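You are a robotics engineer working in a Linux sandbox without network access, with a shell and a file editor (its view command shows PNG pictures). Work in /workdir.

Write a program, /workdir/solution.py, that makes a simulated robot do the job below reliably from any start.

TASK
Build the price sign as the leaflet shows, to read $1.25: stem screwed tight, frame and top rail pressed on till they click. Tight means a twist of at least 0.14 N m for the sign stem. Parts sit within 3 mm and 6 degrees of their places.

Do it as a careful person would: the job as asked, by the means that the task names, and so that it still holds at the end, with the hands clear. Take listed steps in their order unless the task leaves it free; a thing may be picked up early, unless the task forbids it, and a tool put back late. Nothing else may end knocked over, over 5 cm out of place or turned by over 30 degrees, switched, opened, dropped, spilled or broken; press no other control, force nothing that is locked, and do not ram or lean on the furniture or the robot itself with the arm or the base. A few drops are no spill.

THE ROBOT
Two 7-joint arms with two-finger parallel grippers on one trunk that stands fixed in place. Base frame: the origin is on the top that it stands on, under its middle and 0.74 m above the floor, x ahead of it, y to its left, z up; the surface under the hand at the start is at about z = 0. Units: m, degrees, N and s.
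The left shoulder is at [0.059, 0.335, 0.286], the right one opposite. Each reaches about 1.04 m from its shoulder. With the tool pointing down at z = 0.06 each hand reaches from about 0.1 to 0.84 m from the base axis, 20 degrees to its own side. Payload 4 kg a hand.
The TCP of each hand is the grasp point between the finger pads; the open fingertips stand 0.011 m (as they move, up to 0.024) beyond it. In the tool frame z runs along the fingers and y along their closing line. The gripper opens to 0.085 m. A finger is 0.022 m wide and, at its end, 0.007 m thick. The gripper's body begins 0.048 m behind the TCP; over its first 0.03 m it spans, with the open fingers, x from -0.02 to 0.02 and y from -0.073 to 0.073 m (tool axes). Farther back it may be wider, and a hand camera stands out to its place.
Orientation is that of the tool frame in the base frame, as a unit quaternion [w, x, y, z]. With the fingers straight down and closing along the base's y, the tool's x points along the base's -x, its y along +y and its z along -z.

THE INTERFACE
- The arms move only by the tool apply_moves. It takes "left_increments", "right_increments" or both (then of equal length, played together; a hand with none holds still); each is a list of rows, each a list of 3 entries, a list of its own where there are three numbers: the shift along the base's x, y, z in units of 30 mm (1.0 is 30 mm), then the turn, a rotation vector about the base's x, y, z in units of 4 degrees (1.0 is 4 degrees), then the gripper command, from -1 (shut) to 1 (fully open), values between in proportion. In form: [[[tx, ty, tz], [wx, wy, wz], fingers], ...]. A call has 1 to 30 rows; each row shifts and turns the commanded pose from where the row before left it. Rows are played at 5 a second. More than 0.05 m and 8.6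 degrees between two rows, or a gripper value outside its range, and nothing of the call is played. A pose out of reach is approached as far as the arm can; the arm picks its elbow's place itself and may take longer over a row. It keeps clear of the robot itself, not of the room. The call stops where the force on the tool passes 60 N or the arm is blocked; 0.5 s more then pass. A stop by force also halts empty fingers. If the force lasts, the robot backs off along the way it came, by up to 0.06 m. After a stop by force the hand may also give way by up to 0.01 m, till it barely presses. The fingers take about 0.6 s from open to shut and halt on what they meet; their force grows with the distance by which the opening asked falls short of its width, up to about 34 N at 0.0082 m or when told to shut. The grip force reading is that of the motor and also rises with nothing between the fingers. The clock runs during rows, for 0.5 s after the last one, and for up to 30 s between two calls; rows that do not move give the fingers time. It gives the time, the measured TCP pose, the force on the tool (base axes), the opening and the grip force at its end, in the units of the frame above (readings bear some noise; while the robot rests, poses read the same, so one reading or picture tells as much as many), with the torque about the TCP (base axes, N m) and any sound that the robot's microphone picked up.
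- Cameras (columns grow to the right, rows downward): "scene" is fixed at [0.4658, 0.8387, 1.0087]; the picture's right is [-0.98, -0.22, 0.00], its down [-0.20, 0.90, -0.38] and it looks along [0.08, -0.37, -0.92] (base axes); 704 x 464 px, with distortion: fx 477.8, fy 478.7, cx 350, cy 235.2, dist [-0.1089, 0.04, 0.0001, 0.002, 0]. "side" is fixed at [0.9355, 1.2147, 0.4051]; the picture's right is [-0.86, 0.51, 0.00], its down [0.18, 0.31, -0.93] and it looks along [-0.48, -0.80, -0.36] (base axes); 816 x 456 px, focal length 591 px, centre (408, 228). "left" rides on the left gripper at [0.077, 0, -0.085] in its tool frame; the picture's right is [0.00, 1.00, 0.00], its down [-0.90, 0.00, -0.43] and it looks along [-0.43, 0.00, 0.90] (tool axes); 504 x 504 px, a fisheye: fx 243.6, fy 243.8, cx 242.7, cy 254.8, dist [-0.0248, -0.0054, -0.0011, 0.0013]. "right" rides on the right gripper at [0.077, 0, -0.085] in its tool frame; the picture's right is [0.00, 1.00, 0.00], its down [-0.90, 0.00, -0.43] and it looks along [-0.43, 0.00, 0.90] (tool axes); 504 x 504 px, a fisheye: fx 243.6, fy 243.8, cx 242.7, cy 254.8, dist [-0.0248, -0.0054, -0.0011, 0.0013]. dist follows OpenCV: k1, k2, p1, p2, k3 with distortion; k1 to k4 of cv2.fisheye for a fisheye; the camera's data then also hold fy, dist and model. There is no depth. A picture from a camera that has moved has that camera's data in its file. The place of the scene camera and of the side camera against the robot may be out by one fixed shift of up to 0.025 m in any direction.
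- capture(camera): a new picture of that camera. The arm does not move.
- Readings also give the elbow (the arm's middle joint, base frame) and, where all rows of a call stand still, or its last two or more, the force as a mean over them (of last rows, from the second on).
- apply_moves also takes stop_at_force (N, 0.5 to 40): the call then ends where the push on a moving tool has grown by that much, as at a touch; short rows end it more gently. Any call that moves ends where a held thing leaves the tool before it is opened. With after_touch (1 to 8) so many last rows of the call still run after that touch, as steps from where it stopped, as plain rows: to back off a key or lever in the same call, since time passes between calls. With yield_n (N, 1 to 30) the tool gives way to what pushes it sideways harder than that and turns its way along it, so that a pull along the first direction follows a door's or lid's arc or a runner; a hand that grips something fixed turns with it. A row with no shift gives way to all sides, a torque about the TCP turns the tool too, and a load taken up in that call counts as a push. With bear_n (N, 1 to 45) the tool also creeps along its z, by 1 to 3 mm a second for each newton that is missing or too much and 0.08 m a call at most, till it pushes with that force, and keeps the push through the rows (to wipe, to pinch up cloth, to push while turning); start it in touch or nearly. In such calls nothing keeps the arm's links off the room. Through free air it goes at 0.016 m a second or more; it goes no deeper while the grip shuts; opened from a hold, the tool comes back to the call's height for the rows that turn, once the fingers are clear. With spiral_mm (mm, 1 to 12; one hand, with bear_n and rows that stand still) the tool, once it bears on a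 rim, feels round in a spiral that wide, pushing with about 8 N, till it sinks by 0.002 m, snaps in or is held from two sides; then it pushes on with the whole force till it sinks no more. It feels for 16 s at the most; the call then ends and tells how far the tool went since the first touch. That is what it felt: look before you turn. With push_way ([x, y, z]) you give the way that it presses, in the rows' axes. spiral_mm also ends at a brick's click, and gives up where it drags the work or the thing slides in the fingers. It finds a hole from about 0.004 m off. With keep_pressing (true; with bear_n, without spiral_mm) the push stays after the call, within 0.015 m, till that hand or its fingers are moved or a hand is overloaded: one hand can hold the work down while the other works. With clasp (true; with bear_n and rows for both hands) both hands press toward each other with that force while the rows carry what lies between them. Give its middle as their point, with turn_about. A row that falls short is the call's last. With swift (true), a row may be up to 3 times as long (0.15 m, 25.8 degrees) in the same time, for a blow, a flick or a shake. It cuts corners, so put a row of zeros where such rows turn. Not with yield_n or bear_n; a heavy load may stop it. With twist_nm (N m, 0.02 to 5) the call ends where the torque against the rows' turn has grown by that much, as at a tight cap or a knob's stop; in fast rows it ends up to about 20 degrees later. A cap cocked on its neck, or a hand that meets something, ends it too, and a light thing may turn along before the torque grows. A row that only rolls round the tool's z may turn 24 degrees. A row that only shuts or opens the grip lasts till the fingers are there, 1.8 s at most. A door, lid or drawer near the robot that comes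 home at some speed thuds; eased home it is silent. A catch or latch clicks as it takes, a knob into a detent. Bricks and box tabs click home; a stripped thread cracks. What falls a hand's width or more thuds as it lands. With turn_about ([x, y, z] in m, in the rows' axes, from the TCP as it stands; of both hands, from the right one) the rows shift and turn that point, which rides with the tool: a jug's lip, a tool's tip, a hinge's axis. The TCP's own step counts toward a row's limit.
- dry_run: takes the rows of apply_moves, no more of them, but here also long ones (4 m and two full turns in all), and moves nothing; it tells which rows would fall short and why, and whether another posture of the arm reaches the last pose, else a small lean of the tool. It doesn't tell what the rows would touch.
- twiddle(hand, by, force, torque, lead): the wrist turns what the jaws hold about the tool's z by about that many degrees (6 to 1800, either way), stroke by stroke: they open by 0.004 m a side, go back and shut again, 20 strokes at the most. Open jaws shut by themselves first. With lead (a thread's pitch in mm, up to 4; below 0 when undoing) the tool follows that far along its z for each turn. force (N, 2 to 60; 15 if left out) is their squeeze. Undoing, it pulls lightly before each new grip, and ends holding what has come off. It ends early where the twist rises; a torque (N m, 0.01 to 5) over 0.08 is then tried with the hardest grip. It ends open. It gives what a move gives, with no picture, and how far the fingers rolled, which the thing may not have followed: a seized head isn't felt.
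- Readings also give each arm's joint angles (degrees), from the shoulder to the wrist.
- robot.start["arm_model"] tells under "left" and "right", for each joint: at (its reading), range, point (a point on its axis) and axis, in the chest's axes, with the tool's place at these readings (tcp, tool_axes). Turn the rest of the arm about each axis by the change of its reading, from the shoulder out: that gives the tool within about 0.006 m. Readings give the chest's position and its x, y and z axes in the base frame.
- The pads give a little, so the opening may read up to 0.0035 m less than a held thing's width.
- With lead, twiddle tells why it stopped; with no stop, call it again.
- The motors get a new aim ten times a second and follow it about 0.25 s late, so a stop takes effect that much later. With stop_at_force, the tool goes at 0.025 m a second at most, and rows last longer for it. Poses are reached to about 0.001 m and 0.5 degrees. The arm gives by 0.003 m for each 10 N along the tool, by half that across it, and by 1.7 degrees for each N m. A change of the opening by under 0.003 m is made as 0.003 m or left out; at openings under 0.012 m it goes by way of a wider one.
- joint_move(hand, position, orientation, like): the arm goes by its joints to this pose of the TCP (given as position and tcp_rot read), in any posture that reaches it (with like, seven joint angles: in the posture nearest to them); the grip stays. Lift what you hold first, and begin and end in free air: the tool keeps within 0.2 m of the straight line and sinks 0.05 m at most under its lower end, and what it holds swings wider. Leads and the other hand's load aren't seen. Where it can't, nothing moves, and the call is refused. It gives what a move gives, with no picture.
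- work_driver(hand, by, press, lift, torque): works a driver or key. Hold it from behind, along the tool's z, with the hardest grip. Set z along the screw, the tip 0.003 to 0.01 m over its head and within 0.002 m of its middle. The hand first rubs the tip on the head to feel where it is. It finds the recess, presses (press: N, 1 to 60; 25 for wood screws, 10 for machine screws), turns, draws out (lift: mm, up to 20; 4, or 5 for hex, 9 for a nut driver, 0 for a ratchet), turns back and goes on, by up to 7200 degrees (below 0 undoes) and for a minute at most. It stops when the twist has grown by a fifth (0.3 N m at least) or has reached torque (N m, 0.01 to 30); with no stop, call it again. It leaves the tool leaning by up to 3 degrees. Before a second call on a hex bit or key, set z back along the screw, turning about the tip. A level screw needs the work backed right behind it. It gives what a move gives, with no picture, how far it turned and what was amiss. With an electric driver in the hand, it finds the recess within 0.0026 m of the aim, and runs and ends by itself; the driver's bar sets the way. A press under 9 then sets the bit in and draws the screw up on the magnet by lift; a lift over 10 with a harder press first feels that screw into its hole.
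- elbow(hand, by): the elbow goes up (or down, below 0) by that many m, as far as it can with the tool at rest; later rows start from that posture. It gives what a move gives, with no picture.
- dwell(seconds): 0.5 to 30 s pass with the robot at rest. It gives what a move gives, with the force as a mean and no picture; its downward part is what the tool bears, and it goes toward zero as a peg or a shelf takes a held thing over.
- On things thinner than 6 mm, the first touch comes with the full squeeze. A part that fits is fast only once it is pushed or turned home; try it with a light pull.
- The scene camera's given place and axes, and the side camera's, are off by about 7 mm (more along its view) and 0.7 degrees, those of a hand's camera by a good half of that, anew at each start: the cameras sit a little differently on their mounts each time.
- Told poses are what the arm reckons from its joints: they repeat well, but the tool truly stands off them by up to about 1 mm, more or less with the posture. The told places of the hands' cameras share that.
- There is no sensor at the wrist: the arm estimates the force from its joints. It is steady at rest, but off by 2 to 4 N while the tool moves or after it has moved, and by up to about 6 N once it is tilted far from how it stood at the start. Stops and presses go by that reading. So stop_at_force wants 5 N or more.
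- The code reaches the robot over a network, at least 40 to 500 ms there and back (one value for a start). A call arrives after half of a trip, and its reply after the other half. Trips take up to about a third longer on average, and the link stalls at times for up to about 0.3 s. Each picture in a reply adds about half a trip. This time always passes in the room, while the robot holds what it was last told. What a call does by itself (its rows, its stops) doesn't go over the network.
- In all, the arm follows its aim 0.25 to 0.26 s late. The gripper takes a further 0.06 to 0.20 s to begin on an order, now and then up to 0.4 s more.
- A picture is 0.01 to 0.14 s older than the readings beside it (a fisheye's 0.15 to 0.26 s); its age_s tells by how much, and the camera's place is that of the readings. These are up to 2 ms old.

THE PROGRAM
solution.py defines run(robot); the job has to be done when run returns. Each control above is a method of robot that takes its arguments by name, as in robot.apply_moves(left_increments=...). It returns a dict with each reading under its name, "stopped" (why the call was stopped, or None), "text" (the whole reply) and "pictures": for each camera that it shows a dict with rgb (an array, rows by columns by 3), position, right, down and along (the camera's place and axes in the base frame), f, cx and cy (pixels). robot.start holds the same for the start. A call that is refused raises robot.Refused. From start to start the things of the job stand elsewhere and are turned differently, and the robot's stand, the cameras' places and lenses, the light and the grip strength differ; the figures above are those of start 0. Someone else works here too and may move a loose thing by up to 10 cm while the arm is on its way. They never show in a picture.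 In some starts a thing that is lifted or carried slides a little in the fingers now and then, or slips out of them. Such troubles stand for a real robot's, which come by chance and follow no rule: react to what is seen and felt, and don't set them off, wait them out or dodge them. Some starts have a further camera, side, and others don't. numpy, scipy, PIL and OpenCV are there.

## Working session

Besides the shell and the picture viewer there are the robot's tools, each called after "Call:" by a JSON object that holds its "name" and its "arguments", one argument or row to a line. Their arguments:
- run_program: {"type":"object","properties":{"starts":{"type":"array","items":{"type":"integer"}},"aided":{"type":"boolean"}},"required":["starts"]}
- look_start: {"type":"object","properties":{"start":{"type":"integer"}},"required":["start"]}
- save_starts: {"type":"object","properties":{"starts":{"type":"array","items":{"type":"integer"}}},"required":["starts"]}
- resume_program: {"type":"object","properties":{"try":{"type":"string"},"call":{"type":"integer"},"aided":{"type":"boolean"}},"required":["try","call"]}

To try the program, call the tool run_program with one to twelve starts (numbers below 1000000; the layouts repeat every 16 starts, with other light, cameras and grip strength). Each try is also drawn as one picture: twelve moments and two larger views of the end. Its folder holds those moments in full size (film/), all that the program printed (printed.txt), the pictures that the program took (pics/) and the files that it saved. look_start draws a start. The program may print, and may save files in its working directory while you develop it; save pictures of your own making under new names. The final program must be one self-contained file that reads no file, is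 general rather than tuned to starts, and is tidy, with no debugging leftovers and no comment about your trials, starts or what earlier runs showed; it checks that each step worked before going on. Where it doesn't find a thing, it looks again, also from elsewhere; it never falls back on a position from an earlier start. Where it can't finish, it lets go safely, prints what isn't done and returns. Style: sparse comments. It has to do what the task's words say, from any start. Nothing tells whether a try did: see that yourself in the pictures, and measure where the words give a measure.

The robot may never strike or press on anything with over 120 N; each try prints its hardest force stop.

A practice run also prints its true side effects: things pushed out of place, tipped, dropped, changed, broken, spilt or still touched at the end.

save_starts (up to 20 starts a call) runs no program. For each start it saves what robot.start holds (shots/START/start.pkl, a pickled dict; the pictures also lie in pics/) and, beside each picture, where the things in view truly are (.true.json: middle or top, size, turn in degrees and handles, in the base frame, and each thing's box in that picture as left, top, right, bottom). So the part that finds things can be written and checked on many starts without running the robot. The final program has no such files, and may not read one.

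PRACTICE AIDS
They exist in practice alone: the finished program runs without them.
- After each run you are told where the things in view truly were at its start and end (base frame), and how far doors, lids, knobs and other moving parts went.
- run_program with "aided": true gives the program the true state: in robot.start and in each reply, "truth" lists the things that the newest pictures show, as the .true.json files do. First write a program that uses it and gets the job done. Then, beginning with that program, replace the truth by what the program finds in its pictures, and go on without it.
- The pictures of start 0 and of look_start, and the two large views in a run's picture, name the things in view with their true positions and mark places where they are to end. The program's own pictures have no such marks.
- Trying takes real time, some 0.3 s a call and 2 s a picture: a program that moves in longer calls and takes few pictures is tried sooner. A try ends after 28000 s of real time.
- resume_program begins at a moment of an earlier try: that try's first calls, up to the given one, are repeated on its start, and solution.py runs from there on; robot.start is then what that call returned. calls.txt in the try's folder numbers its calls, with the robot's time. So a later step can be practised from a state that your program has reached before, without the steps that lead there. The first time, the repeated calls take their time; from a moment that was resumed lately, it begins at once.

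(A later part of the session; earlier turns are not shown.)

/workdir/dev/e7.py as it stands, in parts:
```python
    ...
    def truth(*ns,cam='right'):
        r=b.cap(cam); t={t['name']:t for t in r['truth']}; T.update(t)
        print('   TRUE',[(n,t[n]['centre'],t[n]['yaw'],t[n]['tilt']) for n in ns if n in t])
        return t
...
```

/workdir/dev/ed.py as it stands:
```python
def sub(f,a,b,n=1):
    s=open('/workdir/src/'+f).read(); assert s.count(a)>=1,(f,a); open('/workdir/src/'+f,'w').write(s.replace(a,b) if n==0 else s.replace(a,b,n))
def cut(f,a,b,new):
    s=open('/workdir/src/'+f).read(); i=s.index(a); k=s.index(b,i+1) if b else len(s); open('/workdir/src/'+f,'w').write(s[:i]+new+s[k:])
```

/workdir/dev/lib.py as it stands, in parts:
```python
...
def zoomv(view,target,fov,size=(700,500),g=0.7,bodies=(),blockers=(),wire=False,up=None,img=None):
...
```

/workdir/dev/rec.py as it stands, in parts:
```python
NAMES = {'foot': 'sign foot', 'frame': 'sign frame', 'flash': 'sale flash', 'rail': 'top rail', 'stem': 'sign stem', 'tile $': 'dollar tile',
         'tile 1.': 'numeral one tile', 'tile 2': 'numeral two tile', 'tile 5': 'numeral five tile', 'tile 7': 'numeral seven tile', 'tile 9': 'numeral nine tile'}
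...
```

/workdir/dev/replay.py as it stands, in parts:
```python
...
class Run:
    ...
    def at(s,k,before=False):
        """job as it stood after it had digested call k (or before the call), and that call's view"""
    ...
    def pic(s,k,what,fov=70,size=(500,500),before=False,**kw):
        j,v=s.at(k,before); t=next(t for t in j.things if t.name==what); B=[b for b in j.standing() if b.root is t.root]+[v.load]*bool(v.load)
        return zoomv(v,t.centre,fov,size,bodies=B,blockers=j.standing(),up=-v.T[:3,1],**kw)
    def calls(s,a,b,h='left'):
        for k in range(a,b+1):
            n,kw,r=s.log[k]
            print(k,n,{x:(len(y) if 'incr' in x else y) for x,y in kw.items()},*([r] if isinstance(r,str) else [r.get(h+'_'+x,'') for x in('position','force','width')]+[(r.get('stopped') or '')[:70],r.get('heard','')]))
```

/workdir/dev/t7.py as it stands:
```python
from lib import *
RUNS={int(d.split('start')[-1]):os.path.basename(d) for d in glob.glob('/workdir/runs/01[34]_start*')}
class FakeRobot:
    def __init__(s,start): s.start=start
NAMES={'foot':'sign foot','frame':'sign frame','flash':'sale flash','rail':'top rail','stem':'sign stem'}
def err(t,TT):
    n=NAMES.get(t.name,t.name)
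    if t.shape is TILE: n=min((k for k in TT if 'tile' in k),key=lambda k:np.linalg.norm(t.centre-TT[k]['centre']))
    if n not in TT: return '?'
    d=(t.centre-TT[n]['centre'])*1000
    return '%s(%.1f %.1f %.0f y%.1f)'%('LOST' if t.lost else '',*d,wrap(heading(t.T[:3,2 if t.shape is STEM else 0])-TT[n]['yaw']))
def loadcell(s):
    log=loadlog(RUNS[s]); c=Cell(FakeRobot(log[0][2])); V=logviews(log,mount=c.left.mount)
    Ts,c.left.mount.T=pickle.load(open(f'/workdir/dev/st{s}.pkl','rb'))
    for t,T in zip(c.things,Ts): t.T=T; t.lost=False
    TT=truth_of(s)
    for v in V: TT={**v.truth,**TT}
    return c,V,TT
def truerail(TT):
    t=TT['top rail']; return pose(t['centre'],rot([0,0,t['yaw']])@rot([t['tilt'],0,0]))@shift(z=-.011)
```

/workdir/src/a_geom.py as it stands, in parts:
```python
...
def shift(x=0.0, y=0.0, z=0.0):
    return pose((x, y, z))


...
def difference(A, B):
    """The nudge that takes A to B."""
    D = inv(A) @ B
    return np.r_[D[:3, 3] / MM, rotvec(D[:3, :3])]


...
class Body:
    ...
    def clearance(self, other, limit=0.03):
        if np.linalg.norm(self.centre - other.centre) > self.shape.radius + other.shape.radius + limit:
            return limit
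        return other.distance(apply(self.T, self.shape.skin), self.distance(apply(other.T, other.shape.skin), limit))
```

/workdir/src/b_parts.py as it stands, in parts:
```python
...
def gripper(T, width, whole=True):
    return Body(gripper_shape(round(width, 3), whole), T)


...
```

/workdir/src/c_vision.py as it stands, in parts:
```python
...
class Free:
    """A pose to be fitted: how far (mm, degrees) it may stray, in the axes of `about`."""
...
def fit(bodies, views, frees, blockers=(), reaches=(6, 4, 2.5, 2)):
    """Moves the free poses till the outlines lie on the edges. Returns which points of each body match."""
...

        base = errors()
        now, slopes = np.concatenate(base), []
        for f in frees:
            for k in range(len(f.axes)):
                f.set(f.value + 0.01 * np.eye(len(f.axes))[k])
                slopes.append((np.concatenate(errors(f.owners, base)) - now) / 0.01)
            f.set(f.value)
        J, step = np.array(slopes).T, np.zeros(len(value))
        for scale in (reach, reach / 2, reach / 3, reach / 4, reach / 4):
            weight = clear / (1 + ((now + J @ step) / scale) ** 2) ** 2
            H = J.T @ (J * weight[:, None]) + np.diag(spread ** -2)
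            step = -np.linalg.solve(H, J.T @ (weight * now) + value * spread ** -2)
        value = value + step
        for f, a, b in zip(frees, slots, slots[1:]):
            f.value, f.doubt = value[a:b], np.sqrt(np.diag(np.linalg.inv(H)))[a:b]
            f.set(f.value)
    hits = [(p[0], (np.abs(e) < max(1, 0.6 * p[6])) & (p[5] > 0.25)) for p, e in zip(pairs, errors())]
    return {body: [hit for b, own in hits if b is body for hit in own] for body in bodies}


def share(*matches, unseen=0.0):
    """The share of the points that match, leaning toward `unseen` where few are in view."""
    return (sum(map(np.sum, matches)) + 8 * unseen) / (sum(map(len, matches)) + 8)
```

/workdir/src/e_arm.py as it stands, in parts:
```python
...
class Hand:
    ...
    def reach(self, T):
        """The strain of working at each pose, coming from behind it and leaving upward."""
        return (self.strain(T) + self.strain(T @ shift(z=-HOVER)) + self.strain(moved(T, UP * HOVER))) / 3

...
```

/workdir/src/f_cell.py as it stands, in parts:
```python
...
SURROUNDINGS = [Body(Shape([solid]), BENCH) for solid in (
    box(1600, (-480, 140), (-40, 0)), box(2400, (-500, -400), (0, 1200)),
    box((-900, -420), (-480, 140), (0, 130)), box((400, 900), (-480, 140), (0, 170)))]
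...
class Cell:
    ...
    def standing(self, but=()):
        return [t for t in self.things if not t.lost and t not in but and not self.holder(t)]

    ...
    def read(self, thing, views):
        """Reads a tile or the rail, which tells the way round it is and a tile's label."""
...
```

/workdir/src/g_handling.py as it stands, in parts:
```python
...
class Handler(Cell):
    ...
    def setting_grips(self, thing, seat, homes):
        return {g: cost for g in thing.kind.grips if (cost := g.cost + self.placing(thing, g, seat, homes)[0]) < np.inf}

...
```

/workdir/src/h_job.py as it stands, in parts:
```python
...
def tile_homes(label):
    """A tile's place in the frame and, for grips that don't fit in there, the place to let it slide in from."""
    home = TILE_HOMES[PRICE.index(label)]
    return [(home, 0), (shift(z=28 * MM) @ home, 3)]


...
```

```bash
cd /workdir/dev && cat > t24.py <<'E'
from replay import *
r=Run('018_start1'); r.calls(283,291)
for k in range(285,291):
    x=r.log[k][2]
    if 'left_joint angles' in x: print(k,x['t'],x['left_joint angles'],x.get('left_grasp_force'))
for s in (1,2,3,5,8,15):
    r=Run(f'018_start{s}')
    for k,(n,kw,x) in enumerate(r.log):
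        if kw.get('bear_n')==10: print(s,k,[ (r.log[i][2]['left_moment'][2],r.log[i][2]['left_joint angles'][6]) for i in range(k-5,k+3) if 'left_moment' in r.log[i][2]])
E
OMP_NUM_THREADS=1 python t24.py; cd ../runs; for s in 2 5; do grep -B3 -A28 'slipped' 018_start$s/notes.txt | cut -c1-120; done
```

```text
283 apply_moves {'left_increments': 1} [0.6144, 0.4265, 0.2657] [-1.4, -4.5, 9.7] 0.0028  
284 apply_moves {'left_increments': 5} [0.6139, 0.4282, 0.2785] [-0.3, -2.2, -1.3] 0.0028  
285 apply_moves {'left_increments': 2} [0.6123, 0.4249, 0.2846] [-0.5, -1.2, -1.0] 0.0028  
286 apply_moves {'left_increments': 19} [0.3525, 0.4507, 0.315] [0.0, -1.6, -1.4] 0.0028  
287 capture {'camera': 'left'}     
288 apply_moves {'left_increments': 23} [0.4639, 0.3496, 0.3458] [0.5, -1.4, 0.4] 0.0028  
289 capture {'camera': 'left'}     
290 apply_moves {'left_increments': 14} [0.6065, 0.5213, 0.3406] [-1.3, -0.7, -0.7] 0.0 stopped in row 9 (left hand): the held thing left the tool; the comman thud
291 apply_moves {'left_increments': 23} [0.3523, 0.45, 0.316] [2.0, -1.0, -0.2] 0.0  thud, thud
285 655.5 [6.3, 26.6, 16.3, 79.0, 3.3, 62.1, -39.4] 25.7
286 659.9 [-4.2, -9.2, 32.6, 116.6, -16.4, 60.6, -113.4] 25.9
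288 665.4 [15.6, 13.4, 13.5, 85.1, 7.7, 83.1, -20.4] 26.0
290 667.7 [-5.4, 25.3, 16.6, 71.0, -0.6, 67.9, 3.2] 25.4
1 76 [(0.09, 102.6), (0.07, 106.5), (0.12, 119.2), (0.01, 15.2), (-0.15, 15.2), (0.38, 31.2), (0.38, 31.2), (0.08, 31.1)]
2 52 [(0.1, 86.2), (0.03, 88.0), (0.02, 92.5), (0.14, 4.1), (0.22, 3.7), (0.39, 18.7), (0.28, 18.7), (0.04, 18.8)]
2 75 [(0.32, -8.3), (0.05, -6.7), (0.06, -6.7), (0.26, -7.9), (0.22, -7.9), (0.63, 6.8), (0.62, 7.0), (0.2, 7.0)]
3 78 [(0.08, 98.5), (0.13, 102.2), (0.1, 118.3), (0.1, 21.0), (0.12, 20.9), (0.36, 36.5), (0.26, 36.6), (0.03, 37.0)]
5 56 [(0.23, 87.8), (0.17, 91.1), (0.3, 110.9), (0.36, 18.7), (0.43, 18.7), (0.45, 34.7), (0.48, 34.8), (0.14, 34.9)]
5 80 [(0.17, 11.8), (0.15, 13.1), (0.19, 7.2), (0.17, 6.1), (0.21, 5.9), (0.49, 21.6), (0.39, 21.6), (0.16, 21.5)]
8 71 [(0.0, 90.4), (0.08, 92.5), (0.03, 111.4), (0.04, 19.4), (0.02, 19.4), (0.43, 34.3), (0.29, 34.2), (-0.03, 34.4)]
15 104 [(-0.04, 101.4), (0.01, 107.3), (-0.05, 121.3), (0.18, 17.5), (0.14, 17.6), (0.52, 33.5), (0.41, 33.6), (0.11, 33.5)]
#107 read tile $: $ 0.97 0.12 0.00 ERR 0.3 0.2 -0.0 y0.2
#110 follow numeral block: 0.94 -0.78 -0.19 0.00 0.00 0.00 0.15 ERR -0.1 0.7 -0.5 y0.3
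#113 grip tile $: 4.10 0.89 0.49 0.69 -0.12 -0.06 -0.23
#116 TROUBLE foot: the tile $ slipped out of the fingers ERR 1.0 -0.9 0.0 y-3.1
#126 candidate tile $: False 0.17 0.30
#126 candidate tile $: False 0.17 0.30
#126 candidate tile $: False 0.17 0.30
#126 candidate tile $: False 0.17 0.30
#126 candidate tile $: False 0.14 0.31
#126 candidate tile $: False 0.14 0.31
#126 candidate tile $: True 0.36 1.14
#126 candidate tile $: True 0.36 1.14
#126 candidate tile $: True 0.30 0.76
#126 candidate tile $: True 0.30 0.76
#126 candidate tile $: True 0.29 1.05
#126 candidate tile $: True 0.29 1.05
#126 located tile $: 1.04 ERR 0.3 1.3 0.4 y67.6
#136 attitude tile $: 0.69 0.03 0.03 ERR 13.7 -1.9 -18.0 y75.9
#136 follow tile $: 0.68 0.27 0.77 0.60 0.04 0.15 1.27 ERR 0.4 -0.2 2.8 y3.9
#136 read tile $: 1. 0.18 0.10 0.10 ERR 0.4 -0.2 2.8 y3.9
#136 TROUBLE foot: the tile $ can't be gripped where it is ERR 0.3 0.5 0.0 y-2.7
#145 UNWIND foot: -117.10 28.20 -68.50 101.60 -12.90 59.70 3.00 ERR 0.3 0.5 0.0 y-2.7
#160 attitude tile $: 0.76 0.06 0.06 ERR -3.2 10.3 -18.0 y-57.4
#160 follow tile $: 0.98 0.02 -0.03 -0.08 -0.07 -0.05 -0.00 ERR 0.5 0.4 1.4 y-79.1
#160 read tile $: $ 0.94 0.25 0.20 ERR 0.5 0.4 1.4 y-79.1
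#160 TROUBLE foot: the tile $ can't be gripped where it is ERR 0.3 0.5 0.0 y-2.5
#181 attitude tile $: 0.69 0.05 0.05 ERR 5.4 0.5 -18.0 y-84.1
#181 follow tile $: 0.82 0.31 1.00 0.23 0.21 -0.19 1.56 ERR 0.9 0.4 1.0 y-31.4
#181 read tile $: 9 0.26 0.26 0.23 ERR 0.9 0.4 1.0 y-31.4
#181 TROUBLE foot: the tile $ can't be gripped where it is ERR 0.4 0.7 0.0 y-2.8
#190 UNWIND foot: -123.00 35.00 -76.10 96.20 -6.00 65.50 -2.70 ERR 0.4 0.7 0.0 y-2.8
#206 attitude tile $: 0.67 0.05 0.05 ERR 3.5 2.3 -18.0 y-80.0
#137 read tile 1.: 1. 0.93 0.44 0.37 ERR 1.2 -1.9 -0.0 y-0.1
#140 follow numeral block: 0.85 0.96 -2.24 0.00 0.00 0.00 0.25 ERR -0.9 -0.3 -0.5 y0.1
#143 grip tile 1.: 4.00 -0.56 0.38 0.89 0.06 0.00 0.13
#144 TROUBLE foot: the tile 1. slipped out of the fingers ERR 2.8 -1.9 0.0 y60.2
#154 candidate tile 1.: False 0.14 0.29
#154 candidate tile 1.: False 0.14 0.29
#154 candidate tile 1.: False 0.14 0.27
#154 candidate tile 1.: False 0.14 0.27
#154 candidate tile 1.: False 0.13 0.23
#154 candidate tile 1.: False 0.13 0.23
#154 candidate tile 1.: True 0.34 1.13
#154 candidate tile 1.: True 0.34 1.13
#154 candidate tile 1.: True 0.30 0.57
#154 candidate tile 1.: True 0.30 0.57
#154 candidate tile 1.: True 0.29 0.62
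#154 candidate tile 1.: True 0.29 0.62
#154 located tile 1.: 1.07 ERR -2.6 -1.2 4.9 y-0.8
#165 attitude tile 1.: 0.75 0.05 0.05 ERR -1.0 -3.0 -26.4 y-1.9
#165 follow tile 1.: 0.92 0.18 0.33 0.04 -0.31 0.51 0.24 ERR 0.1 -0.4 2.9 y-2.7
#165 read tile 1.: 1. 0.90 0.41 0.41 ERR 0.1 -0.4 2.9 y-2.7
#165 TROUBLE foot: the tile 1. can't be gripped where it is ERR -0.9 -1.7 0.0 y60.4
#185 attitude tile 1.: 0.72 0.00 0.00 ERR -12.6 19.0 -36.0 y-0.7
#185 follow tile 1.: 0.97 0.09 0.34 -0.07 0.01 0.41 0.27 ERR -0.1 -0.6 2.7 y-1.5
#185 read tile 1.: 1. 0.91 0.42 0.42 ERR -0.1 -0.6 2.7 y-1.5
#185 TROUBLE foot: the tile 1. can't be gripped where it is ERR -0.0 -2.2 0.0 y60.4
#197 UNWIND foot: -119.10 -21.70 -127.10 124.70 9.70 25.30 158.30 ERR -0.9 -1.5 0.0 y60.3
#210 attitude tile 1.: 0.67 0.04 0.04 ERR -2.3 -0.9 -26.1 y-0.8
#210 follow tile 1.: 0.94 0.21 0.90 -0.03 0.40 0.31 0.15 ERR 0.6 -0.6 2.3 y-2.6
#210 read tile 1.: 1. 0.92 0.44 0.41 ERR 0.6 -0.6 2.3 y-2.6
#210 TROUBLE foot: the tile 1. can't be gripped where it is ERR -0.9 -1.5 0.0 y60.3
#220 candidate leaflet: False 0.46 0.86
#220 candidate leaflet: False 0.41 0.54
```

```bash
cd /workdir/dev && cat > t25.py <<'E'
from replay import *
ims=[]
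for run,k,name in (('018_start2',160,'tile $'),('018_start5',165,'tile 1.')):
    r=Run(run); j,v=r.at(k); t=next(t for t in j.things if t.name==name); print(run,t.T,t.way_known,t.askew,[x.name for x in j.things if x.lost],sep='\n')
    homes=tile_homes(t.label); on=j.setting_grips(t,j.frame,homes)
    for i,g in enumerate(t.kind.grips):
        T=t.T@g.T; c=j.left.reach(T)
        if c<np.inf:
            room={o.__dict__.get('name','surr'):min(gripper(T@shift(z=-b),g.opening).clearance(o,.012) for b in (0,.015,.04))*1000 for o in [SURROUNDINGS[0],*j.standing([t])]}
            print(i,'w%.0f'%(g.width*1000),g.T[:3,2],'%.2f'%c,on.get(g),{a:round(float(b),1) for a,b in room.items() if b<11})
    ims.append(r.pic(k,name,50,(600,500)))
    kk=[i for i in range(k-8,k) if r.log[i][0]=='capture']; j2,v2=r.at(kk[0]); ims.append(zoomv(v2,t.centre,50,(600,500),bodies=[t]))
cv2.imwrite('/tmp/a.png',np.vstack([np.hstack(ims[:2]),np.hstack(ims[2:])]))
E
OMP_NUM_THREADS=1 python t25.py; grep '^#130' ../runs/018_start8/notes.txt
```

```text
018_start2
[[ 0.    0.56 -0.83  0.44]
 [-0.02 -0.83 -0.56  0.49]
 [-1.    0.02  0.01  0.02]
 [ 0.    0.    0.    1.  ]]
True
True
[]
20 w4 [1. 0. 0.] 0.13 None {'foot': 8.7, 'frame': -18.2}
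22 w4 [0.91 0.   0.42] 0.02 None {'foot': 7.1, 'frame': -12.9, 'stem': -1.3}
28 w40 [0. 1. 0.] 0.71 None {'surr': -20.7, 'foot': -16.1}
29 w40 [0. 1. 0.] 0.56 None {'surr': -20.7, 'foot': -16.1}
32 w40 [ 0.    0.94 -0.34] 0.39 None {'surr': -20.0, 'foot': 2.0}
33 w40 [ 0.    0.94 -0.34] 0.51 None {'surr': -20.0, 'foot': 2.0}
34 w40 [0. 1. 0.] 0.63 None {'surr': -20.3, 'foot': -5.8}
35 w40 [0. 1. 0.] 0.51 None {'surr': -20.3, 'foot': -6.8}
38 w40 [ 0.    0.94 -0.34] 0.36 None {'surr': -20.0}
39 w40 [ 0.    0.94 -0.34] 0.52 None {'surr': -20.0}
40 w40 [0. 1. 0.] 0.55 None {'surr': -20.0, 'foot': 6.9}
41 w40 [0. 1. 0.] 0.48 None {'surr': -20.0, 'foot': -6.8}
44 w40 [ 0.    0.94 -0.34] 0.34 6.902837901891442 {'surr': -20.0}
45 w40 [ 0.    0.94 -0.34] 0.54 5.919859454165888 {'surr': -20.0}
48 w40 [ 0.   -0.94 -0.34] 0.63 None {'surr': -20.0, 'leaflet': -17.4, 'numeral block': -42.5, 'tile 1.': -30.1, 'tile 2': -26.5, 'tile 7': -30.2, 'tile 5': 7.4, 'rail': -4.0}
49 w40 [ 0.   -0.94 -0.34] 0.86 None {'surr': -20.0, 'leaflet': -17.4, 'numeral block': -42.5, 'tile 1.': -30.1, 'tile 2': -26.5, 'tile 7': -30.2, 'tile 5': 7.4, 'tile 9': 8.0, 'rail': -3.8}
54 w40 [ 0.   -0.94 -0.34] 0.60 None {'surr': -20.0, 'leaflet': 0.3, 'numeral block': -42.2, 'tile 1.': -23.0, 'tile 2': -38.5, 'tile 7': -28.4, 'tile 5': -9.8, 'rail': 6.6}
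55 w40 [ 0.   -0.94 -0.34] 0.80 None {'surr': -20.0, 'leaflet': 0.3, 'numeral block': -42.2, 'tile 1.': -23.0, 'tile 2': -38.5, 'tile 7': -28.4, 'tile 5': -9.8, 'tile 9': 4.8, 'rail': 7.2}
60 w40 [ 0.   -0.94 -0.34] 0.57 None {'surr': -20.0, 'numeral block': -41.9, 'tile 1.': -16.3, 'tile 2': -31.7, 'tile 7': -30.8, 'tile 5': -8.5}
61 w40 [ 0.   -0.94 -0.34] 0.74 None {'surr': -20.0, 'numeral block': -41.9, 'tile 1.': -9.2, 'tile 2': -31.7, 'tile 7': -30.8, 'tile 5': -8.5, 'tile 9': 9.1}
65 w66 [0. 1. 0.] 0.32 7.50369160344373 {'surr': -18.5, 'foot': -12.2, 'stem': -3.8}
69 w66 [0.26 0.97 0.  ] 0.08 None {'surr': 3.9, 'foot': -4.9, 'stem': -4.1}
72 w66 [ 0.26 -0.97  0.  ] 0.49 None {'surr': -20.0, 'leaflet': -57.3, 'foot': 7.7, 'numeral block': -20.4, 'tile 1.': -28.2, 'tile 7': -26.1, 'tile 5': -4.6, 'rail': -11.4}
018_start5
[[-0.9   0.44 -0.01  0.46]
 [-0.44 -0.9   0.01  0.34]
 [-0.    0.01  1.    0.01]
 [ 0.    0.    0.    1.  ]]
True
True
[]
0 w4 [ 0.  0. -1.] 0.08 0.4448204484130112 {'frame': -11.8}
4 w4 [ 0.26  0.   -0.97] 0.00 1.536936173234556 {'frame': -11.7}
8 w4 [ 0.5   0.   -0.87] 0.09 None {'frame': -33.8}
29 w40 [0. 1. 0.] 0.21 None {'surr': -29.7, 'numeral block': -32.3, 'tile 7': -9.3, 'tile 5': -30.9, 'tile 9': -1.4}
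33 w40 [ 0.    0.94 -0.34] 0.12 None {'surr': -19.9, 'numeral block': -16.1, 'tile 7': -9.8, 'tile 5': -37.4, 'tile 9': -1.6}
35 w40 [0. 1. 0.] 0.22 None {'surr': -20.0, 'numeral block': -17.2, 'tile 7': -9.2, 'tile 5': -30.9, 'tile 9': -1.5}
39 w40 [ 0.    0.94 -0.34] 0.13 None {'surr': -19.6, 'numeral block': -16.0, 'tile 7': -9.9, 'tile 5': -21.6, 'tile 9': -1.3}
41 w40 [0. 1. 0.] 0.23 5.585691709535883 {'surr': -19.0, 'numeral block': -16.1, 'tile 7': -9.1, 'tile 5': -30.8, 'tile 9': -1.5}
45 w40 [ 0.    0.94 -0.34] 0.14 5.52136286557398 {'surr': -2.0, 'numeral block': -14.7, 'tile 7': -6.4, 'tile 5': -8.9}
64 w66 [0. 1. 0.] 0.47 6.678860372895941 {'surr': -19.7, 'numeral block': -19.2, 'tile 7': -12.1, 'tile 5': -28.9, 'tile 9': 6.4}
65 w66 [0. 1. 0.] 0.44 7.027545150893183 {'surr': -19.7, 'numeral block': -19.2, 'tile 7': -12.1, 'tile 5': -28.9, 'tile 9': -16.1}
66 w66 [-0.26  0.97  0.  ] 0.75 7.131233719142564 {'surr': -19.6, 'numeral block': -19.3, 'tile 7': -11.2, 'tile 5': -32.9, 'tile 9': -12.6}
67 w66 [-0.26  0.97  0.  ] 0.46 7.222555774898289 {'surr': -19.6, 'numeral block': -19.3, 'tile 7': -11.2, 'tile 5': -32.9, 'tile 9': -15.9}
68 w66 [0.26 0.97 0.  ] 0.58 7.105442648530784 {'surr': -19.7, 'foot': 9.6, 'numeral block': -19.1, 'tile 7': -11.4, 'tile 5': -11.9, 'rail': 3.9}
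69 w66 [0.26 0.97 0.  ] 0.75 7.714922837546083 {'surr': -19.7, 'numeral block': -19.1, 'tile 7': -11.4, 'tile 5': -16.2, 'tile 9': -9.3}
#130 follow numeral block: 0.96 0.18 0.71 0.00 0.00 0.00 -0.06 ERR 0.7 0.2 -0.5 y0.3
#130 adjust tile 1.: 0.86 -0.14 -0.04 0.00 0.21 -0.00 -0.01 ERR 0.9 -0.2 -0.0 y0.3
#130 read tile 1.: 1. 0.44 0.27 0.11 ERR 0.9 -0.2 -0.0 y0.3
```

View /tmp/a.png

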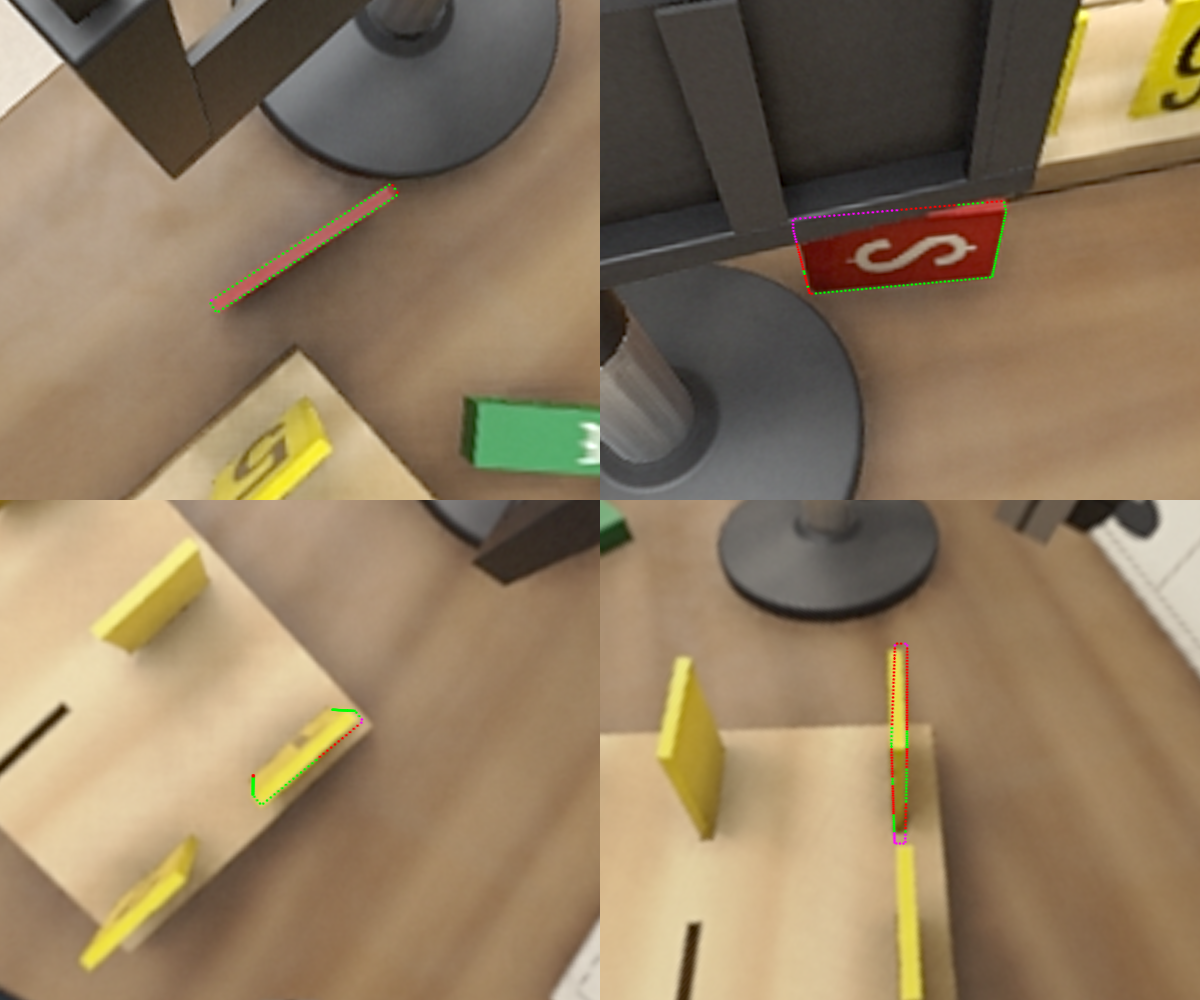

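```bash
cd /workdir/dev && python - <<'E'
from ed import *
sub('c_vision.py','''        J, step = np.array(slopes).T, np.zeros(len(value))
        for scale in (reach, reach / 2, reach / 3, reach / 4, reach / 4):
            weight = clear / (1 + ((now + J @ step) / scale) ** 2) ** 2
            H = J.T @ (J * weight[:, None]) + np.diag(spread ** -2)
            step = -np.linalg.solve(H, J.T @ (weight * now) + value * spread ** -2)
        value = value + step
''','''        blur = np.repeat(np.eye(len(pairs)), [len(e) for e in base], axis=0)  # an outline may look a little fat or thin
        J, prior = np.c_[np.array(slopes).T, blur], np.r_[spread, np.full(len(pairs), 0.6)] ** -2
        step = np.zeros(len(prior))
        for scale in (reach, reach / 2, reach / 3, reach / 4, reach / 4):
            weight = clear / (1 + ((now + J @ step) / scale) ** 2) ** 2
            H = J.T @ (J * weight[:, None]) + np.diag(prior)
            step = -np.linalg.solve(H, J.T @ (weight * now) + np.pad(value, (0, len(pairs))) * prior)
        value = value + step[:len(value)]
''')
E
cat > t26.py <<'E'
from replay import *
exec(open('rec.py').read().split('LOG,')[0])
for s in sys.argv[1:]:
    r=Run(s); last=None; print(s)
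    for k,(n,kw,x) in enumerate(r.log):
        st=r.states.get(k-1)
        if not st: continue
        h=st['hands'][0]
        if h['load'] is None: last=None; continue
        if last is None: last=h['hold']; cnt=0
        if n=='capture' and kw['camera']=='left' and cnt<2:
            cnt+=1; j,v=r.at(k,True); t=j.left.load; T0=v.tool@last; v.load.T=T0; tr=v.truth.get(NAMES.get(t.name))
            if not tr: continue
            e0=(v.load.centre-tr['centre'])*1000
            f=Free([v.load],(2,0,3,0,3,0),v.tool@shift(z=.012)); m=share(fit([v.load],[v],[f],j.standing(),(12,8,5,3,2))[v.load])
            e1=(v.load.centre-tr['centre'])*1000; R=T0[:3,:3]
            print('%4d %-8s %.2f'%(k,t.name,m),'slide',difference(T0,v.load.T)[[0,1,2,4]].round(1),'doubt',f.doubt.round(1),'err0',(e0@R).round(1),'err1',(e1@R).round(1))
E
(OMP_NUM_THREADS=1 python t26.py 018_start1 018_start15 > /tmp/o1 & OMP_NUM_THREADS=1 python t26.py 018_start3  > /tmp/o2; wait); cat /tmp/o1 /tmp/o2; python - <<'E'
from replay import *
r=Run('018_start15'); r.calls(41,50)
for k in (40,43,53,55,57):
    for t in r.log[k][2].get('truth',[]):
        if t['name']=='sign stem': print(k,t['centre'],t['yaw'])
E
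```

```text
018_start1
  27 stem     0.67 slide [ 0.   0.7 -0.4  0. ] doubt [0.5 0.9 2.1] err0 [-0.6 -0.9  0.7] err1 [-0.6 -0.2  0.3]
  51 stem     0.79 slide [0.  1.6 0.2 0. ] doubt [0.6 1.1 1.5] err0 [ 1.  -0.1 -0.5] err1 [ 1.   0.9 -0.3]
  54 stem     0.74 slide [0.  1.1 0.2 0. ] doubt [0.6 1.1 1.4] err0 [0.8 0.4 0. ] err1 [0.8 1.2 0.2]
  92 frame    0.84 slide [-0.4  0.  -1.  -0.8] doubt [0.5 1.2 1.2] err0 [ 1.2 -0.4  0.4] err1 [-0.  -0.4 -0.7]
  95 frame    0.85 slide [-0.4  0.  -1.  -0.8] doubt [0.5 1.3 1.2] err0 [ 1.5 -0.6  0.8] err1 [ 0.3 -0.6 -0.2]
 121 tile $   0.88 slide [ 0.8 -0.  -0.9 -1.1] doubt [1.5 1.5 1.3] err0 [ 1.3 -0.6  0.6] err1 [ 1.5 -0.6 -0.3]
 124 tile $   0.80 slide [ 1.  -0.  -1.1 -0.9] doubt [1.6 1.6 1.5] err0 [ 1.  -0.2  0.5] err1 [ 1.5 -0.2 -0.7]
 146 tile 1.  0.92 slide [ 0.3 -0.  -0.3  0. ] doubt [1.5 2.2 1.2] err0 [ 0.  -1.3 -0.2] err1 [ 0.3 -1.3 -0.5]
 149 tile 1.  0.92 slide [ 0.1 -0.   0.3  0. ] doubt [1.5 2.6 1.3] err0 [ 0.1 -1.2  0.2] err1 [ 0.3 -1.2  0.5]
 170 tile 2   0.93 slide [ 0.5  0.  -0.2 -0.8] doubt [1.5 1.7 1.4] err0 [ 0.3 -0.4  0.5] err1 [ 0.4 -0.4  0.3]
 173 tile 2   0.93 slide [ 0.8  0.  -0.9 -0.5] doubt [1.5 1.5 1.3] err0 [ 0.2 -0.7 -0.4] err1 [ 0.7 -0.7 -1.3]
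 195 tile 5   0.90 slide [ 0.6 -0.  -0.5 -0.9] doubt [1.5 1.5 1.3] err0 [ 0.4 -0.5  0.2] err1 [ 0.5 -0.5 -0.3]
 198 tile 5   0.84 slide [ 1.3 -0.  -0.7 -1. ] doubt [1.7 1.8 2.7] err0 [ 0.1 -0.7  0.4] err1 [ 0.8 -0.7 -0.3]
 222 rail     0.80 slide [ 0.9 -0.7  0.  -0. ] doubt [0.4 2.1 0.7] err0 [-1.6 -1.   0.9] err1 [-0.8 -1.7  0.9]
 225 rail     0.85 slide [ 0.9 -0.8 -0.  -0. ] doubt [0.4 2.1 0.7] err0 [-1.1 -0.2  1.4] err1 [-0.2 -1.   1.4]
 264 flash    0.94 slide [ 0.5 -0.  -0.8 -0.3] doubt [1.2 2.5 2.6] err0 [ 0.2 -0.5  0.1] err1 [ 0.4 -0.5 -0.7]
 267 flash    0.89 slide [ 0.5  0.  -1.  -0.4] doubt [1.2 2.6 2.6] err0 [-0.3 -0.2  0. ] err1 [-0.1 -0.2 -1. ]
018_start15
  28 stem     0.77 slide [ 0.   1.1  1.4 -0. ] doubt [0.7 1.2 0.8] err0 [-0.9  0.4 -1.4] err1 [-0.9  1.2 -0. ]
  77 stem     0.81 slide [ 0.   2.2 -0.1 -0. ] doubt [0.5 0.8 1.3] err0 [ 0.7  0.2 -0.3] err1 [ 0.7  2.6 -0.4]
  80 stem     0.82 slide [ 0.   2.3  0.  -0. ] doubt [0.5 1.  1.5] err0 [0.7 0.7 0.3] err1 [0.7 2.7 0.3]
 119 frame    0.65 slide [-2.4 -0.   4.8  1.6] doubt [0.6 1.2 0.8] err0 [ 1.4 -0.1  0.4] err1 [ 0.5 -0.1  5.2]
 122 frame    0.68 slide [-2.3  0.   3.6  2.5] doubt [1.5 1.6 0.8] err0 [ 0.8 -0.5  0.7] err1 [ 0.9 -0.5  4.2]
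 147 tile $   0.89 slide [ 0.3  0.   1.1 -0.8] doubt [1.2 2.3 1.4] err0 [ 0.9 -0.4  0.5] err1 [ 0.7 -0.4  1.6]
 150 tile $   0.85 slide [ 0.6  0.   0.7 -0.9] doubt [1.3 2.3 1.5] err0 [ 1.   0.3 -0.1] err1 [1.1 0.3 0.6]
 343 tile 1.  0.90 slide [ 0.1  0.   0.5 -0.4] doubt [1.2 2.2 1.4] err0 [ 1.1 -0.1 -0. ] err1 [ 0.9 -0.1  0.5]
 346 tile 1.  0.90 slide [ 0.1  0.   0.7 -0.9] doubt [1.2 2.3 1.4] err0 [ 1.1 -0.5  0.6] err1 [ 0.7 -0.5  1.2]
 367 tile 2   0.86 slide [ 0.1  0.   0.7 -0.2] doubt [1.4 2.2 1.5] err0 [0.6 0.3 0.2] err1 [0.6 0.3 0.9]
 370 tile 2   0.85 slide [ 0.1  0.   0.9 -0.3] doubt [1.6 2.6 1.9] err0 [ 0.2 -0.5 -0.4] err1 [ 0.2 -0.5  0.5]
 393 tile 5   0.84 slide [ 0.1 -0.   0.6  0.1] doubt [1.4 2.8 2. ] err0 [ 0.3 -0.7  0. ] err1 [ 0.4 -0.7  0.6]
 396 tile 5   0.77 slide [ 0.4 -0.  -0.  -0.1] doubt [1.8 2.7 2.6] err0 [-0.5 -0.4 -0.4] err1 [-0.2 -0.4 -0.4]
 420 rail     0.90 slide [ 0.2 -0.8  0.  -0. ] doubt [0.3 0.5 0.3] err0 [-1.8 -0.9  0.5] err1 [-1.6 -1.7  0.5]
 423 rail     0.87 slide [ 0.1 -0.2 -0.  -0. ] doubt [0.3 0.5 0.3] err0 [-1.9 -0.6  0.8] err1 [-1.8 -0.8  0.8]
 460 flash    0.85 slide [-1.1 -0.   4.6  2. ] doubt [1.  1.5 2. ] err0 [ 0.2 -0.5 -0.4] err1 [ 0.4 -0.5  4.2]
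 463 flash    0.89 slide [-1.1  0.   4.1  1.9] doubt [1.  1.5 2.1] err0 [ 0.3 -0.4 -0.4] err1 [ 0.4 -0.4  3.7]
018_start3
  29 stem     0.70 slide [-0.   0.6 -0.5  0. ] doubt [0.4 0.8 1.8] err0 [-0.8 -0.4  1.5] err1 [-0.8  0.2  1. ]
  52 stem     0.78 slide [-0.   1.4  0.   0. ] doubt [0.7 1.  1.4] err0 [ 1.5 -0.7 -0.4] err1 [ 1.5  1.  -0.4]
  55 stem     0.79 slide [0.  2.3 0.1 0. ] doubt [0.7 1.1 1.5] err0 [ 1.4 -0.7 -0.2] err1 [ 1.4  1.5 -0.1]
  94 frame    0.84 slide [ 0.6 -0.  -1.  -0.2] doubt [0.2 0.5 0.4] err0 [-1.2 -0.6  0.3] err1 [-0.8 -0.6 -0.8]
  97 frame    0.83 slide [ 0.6  0.  -1.  -0.2] doubt [0.2 0.4 0.4] err0 [-0.9 -0.3  0.5] err1 [-0.4 -0.3 -0.5]
 121 tile $   0.79 slide [ 1.6 -0.   0.1 -1. ] doubt [1.3 2.5 1.6] err0 [-0.9 -0.6  0.4] err1 [ 0.2 -0.6  0.6]
 124 tile $   0.82 slide [ 1.   0.   0.6 -1.2] doubt [1.3 2.5 1.6] err0 [-0.7 -0.2 -0.3] err1 [-0.4 -0.2  0.3]
 145 tile 1.  0.90 slide [ 1.1 -0.   0.4 -0.8] doubt [1.2 2.  1.4] err0 [-0.7 -1.5 -0. ] err1 [-0.  -1.5  0.4]
 148 tile 1.  0.90 slide [ 1.3  0.   0.2 -0.7] doubt [1.2 2.1 1.4] err0 [-0.2 -0.8 -0.2] err1 [ 0.7 -0.8  0.1]
 169 tile 2   0.91 slide [ 0.6  0.   0.8 -0.5] doubt [1.2 2.1 1.4] err0 [-0.3 -1.4  0.3] err1 [-0.1 -1.4  1. ]
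 172 tile 2   0.91 slide [ 1.   0.  -0.  -0.5] doubt [1.2 2.1 1.4] err0 [-0.2 -1.  -0. ] err1 [ 0.5 -1.  -0. ]
 194 tile 5   0.65 slide [ 1.   0.   0.8 -0.8] doubt [1.4 2.5 1.8] err0 [-0.6 -0.9 -0.5] err1 [-0.1 -0.9  0.3]
 197 tile 5   0.65 slide [ 1.3 -0.  -0.3 -0.8] doubt [1.6 2.3 2.6] err0 [-0.6 -0.9  0.2] err1 [ 0.3 -0.9 -0.1]
 220 rail     0.90 slide [ 0.  -0.6  0.  -0. ] doubt [0.3 0.5 0.3] err0 [-0.6 -0.5  0.9] err1 [-0.6 -1.1  0.9]
 223 rail     0.93 slide [-0.  -0.5  0.  -0. ] doubt [0.3 0.5 0.3] err0 [-0.7 -0.1  0.4] err1 [-0.7 -0.5  0.4]
 259 flash    0.95 slide [ 1.1  0.   0.6 -0.4] doubt [1.  1.4 2.1] err0 [-1.9 -0.8 -0.1] err1 [-1.  -0.8  0.5]
 262 flash    0.96 slide [ 1.1 -0.   0.6 -0.4] doubt [1.  1.4 2.1] err0 [-1.1 -0.6  0.3] err1 [-0.3 -0.6  0.9]
41 apply_moves {'left_increments': 1} [0.6214, 0.3651, 0.1312] [1.0, 2.5, 0.5] 0.0452  
42 apply_moves {'left_increments': 30} [0.6463, 0.4715, 0.0816] [-1.8, 0.6, -0.1] 0.0452  
43 capture {'camera': 'left'}     
44 apply_moves {'left_increments': 2} [0.6491, 0.465, 0.073] [-0.5, 0.7, 0.2] 0.0452  
45 apply_moves {'left_increments': 15, 'stop_at_force': 10} [0.659, 0.4269, 0.0266] [-0.5, 1.0, -0.8] 0.0452  
46 apply_moves {'left_increments': 1} [0.6591, 0.427, 0.0268] [-0.4, 1.1, -0.9] 0.0  
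47 apply_moves {'left_increments': 1} [0.6591, 0.427, 0.0268] [-0.5, 1.2, -0.8] 0.0456  
48 apply_moves {'left_increments': 7} [0.6477, 0.4705, 0.0802] [-1.4, 2.0, -1.1] 0.0456  
49 apply_moves {'left_increments': 30} [0.432, 0.4654, 0.2736] [-0.4, 2.5, 0.3] 0.0456  
50 apply_moves {'left_increments': 11} [0.3571, 0.4635, 0.3148] [0.5, 1.2, -1.5] 0.0456  
40 [0.662, 0.423, 0.012] -165.0
43 [0.662, 0.423, 0.012] -165.0
53 [0.69, 0.487, 0.012] 136.0
55 [0.69, 0.487, 0.012] 136.0
57 [0.69, 0.487, 0.012] 136.0
```

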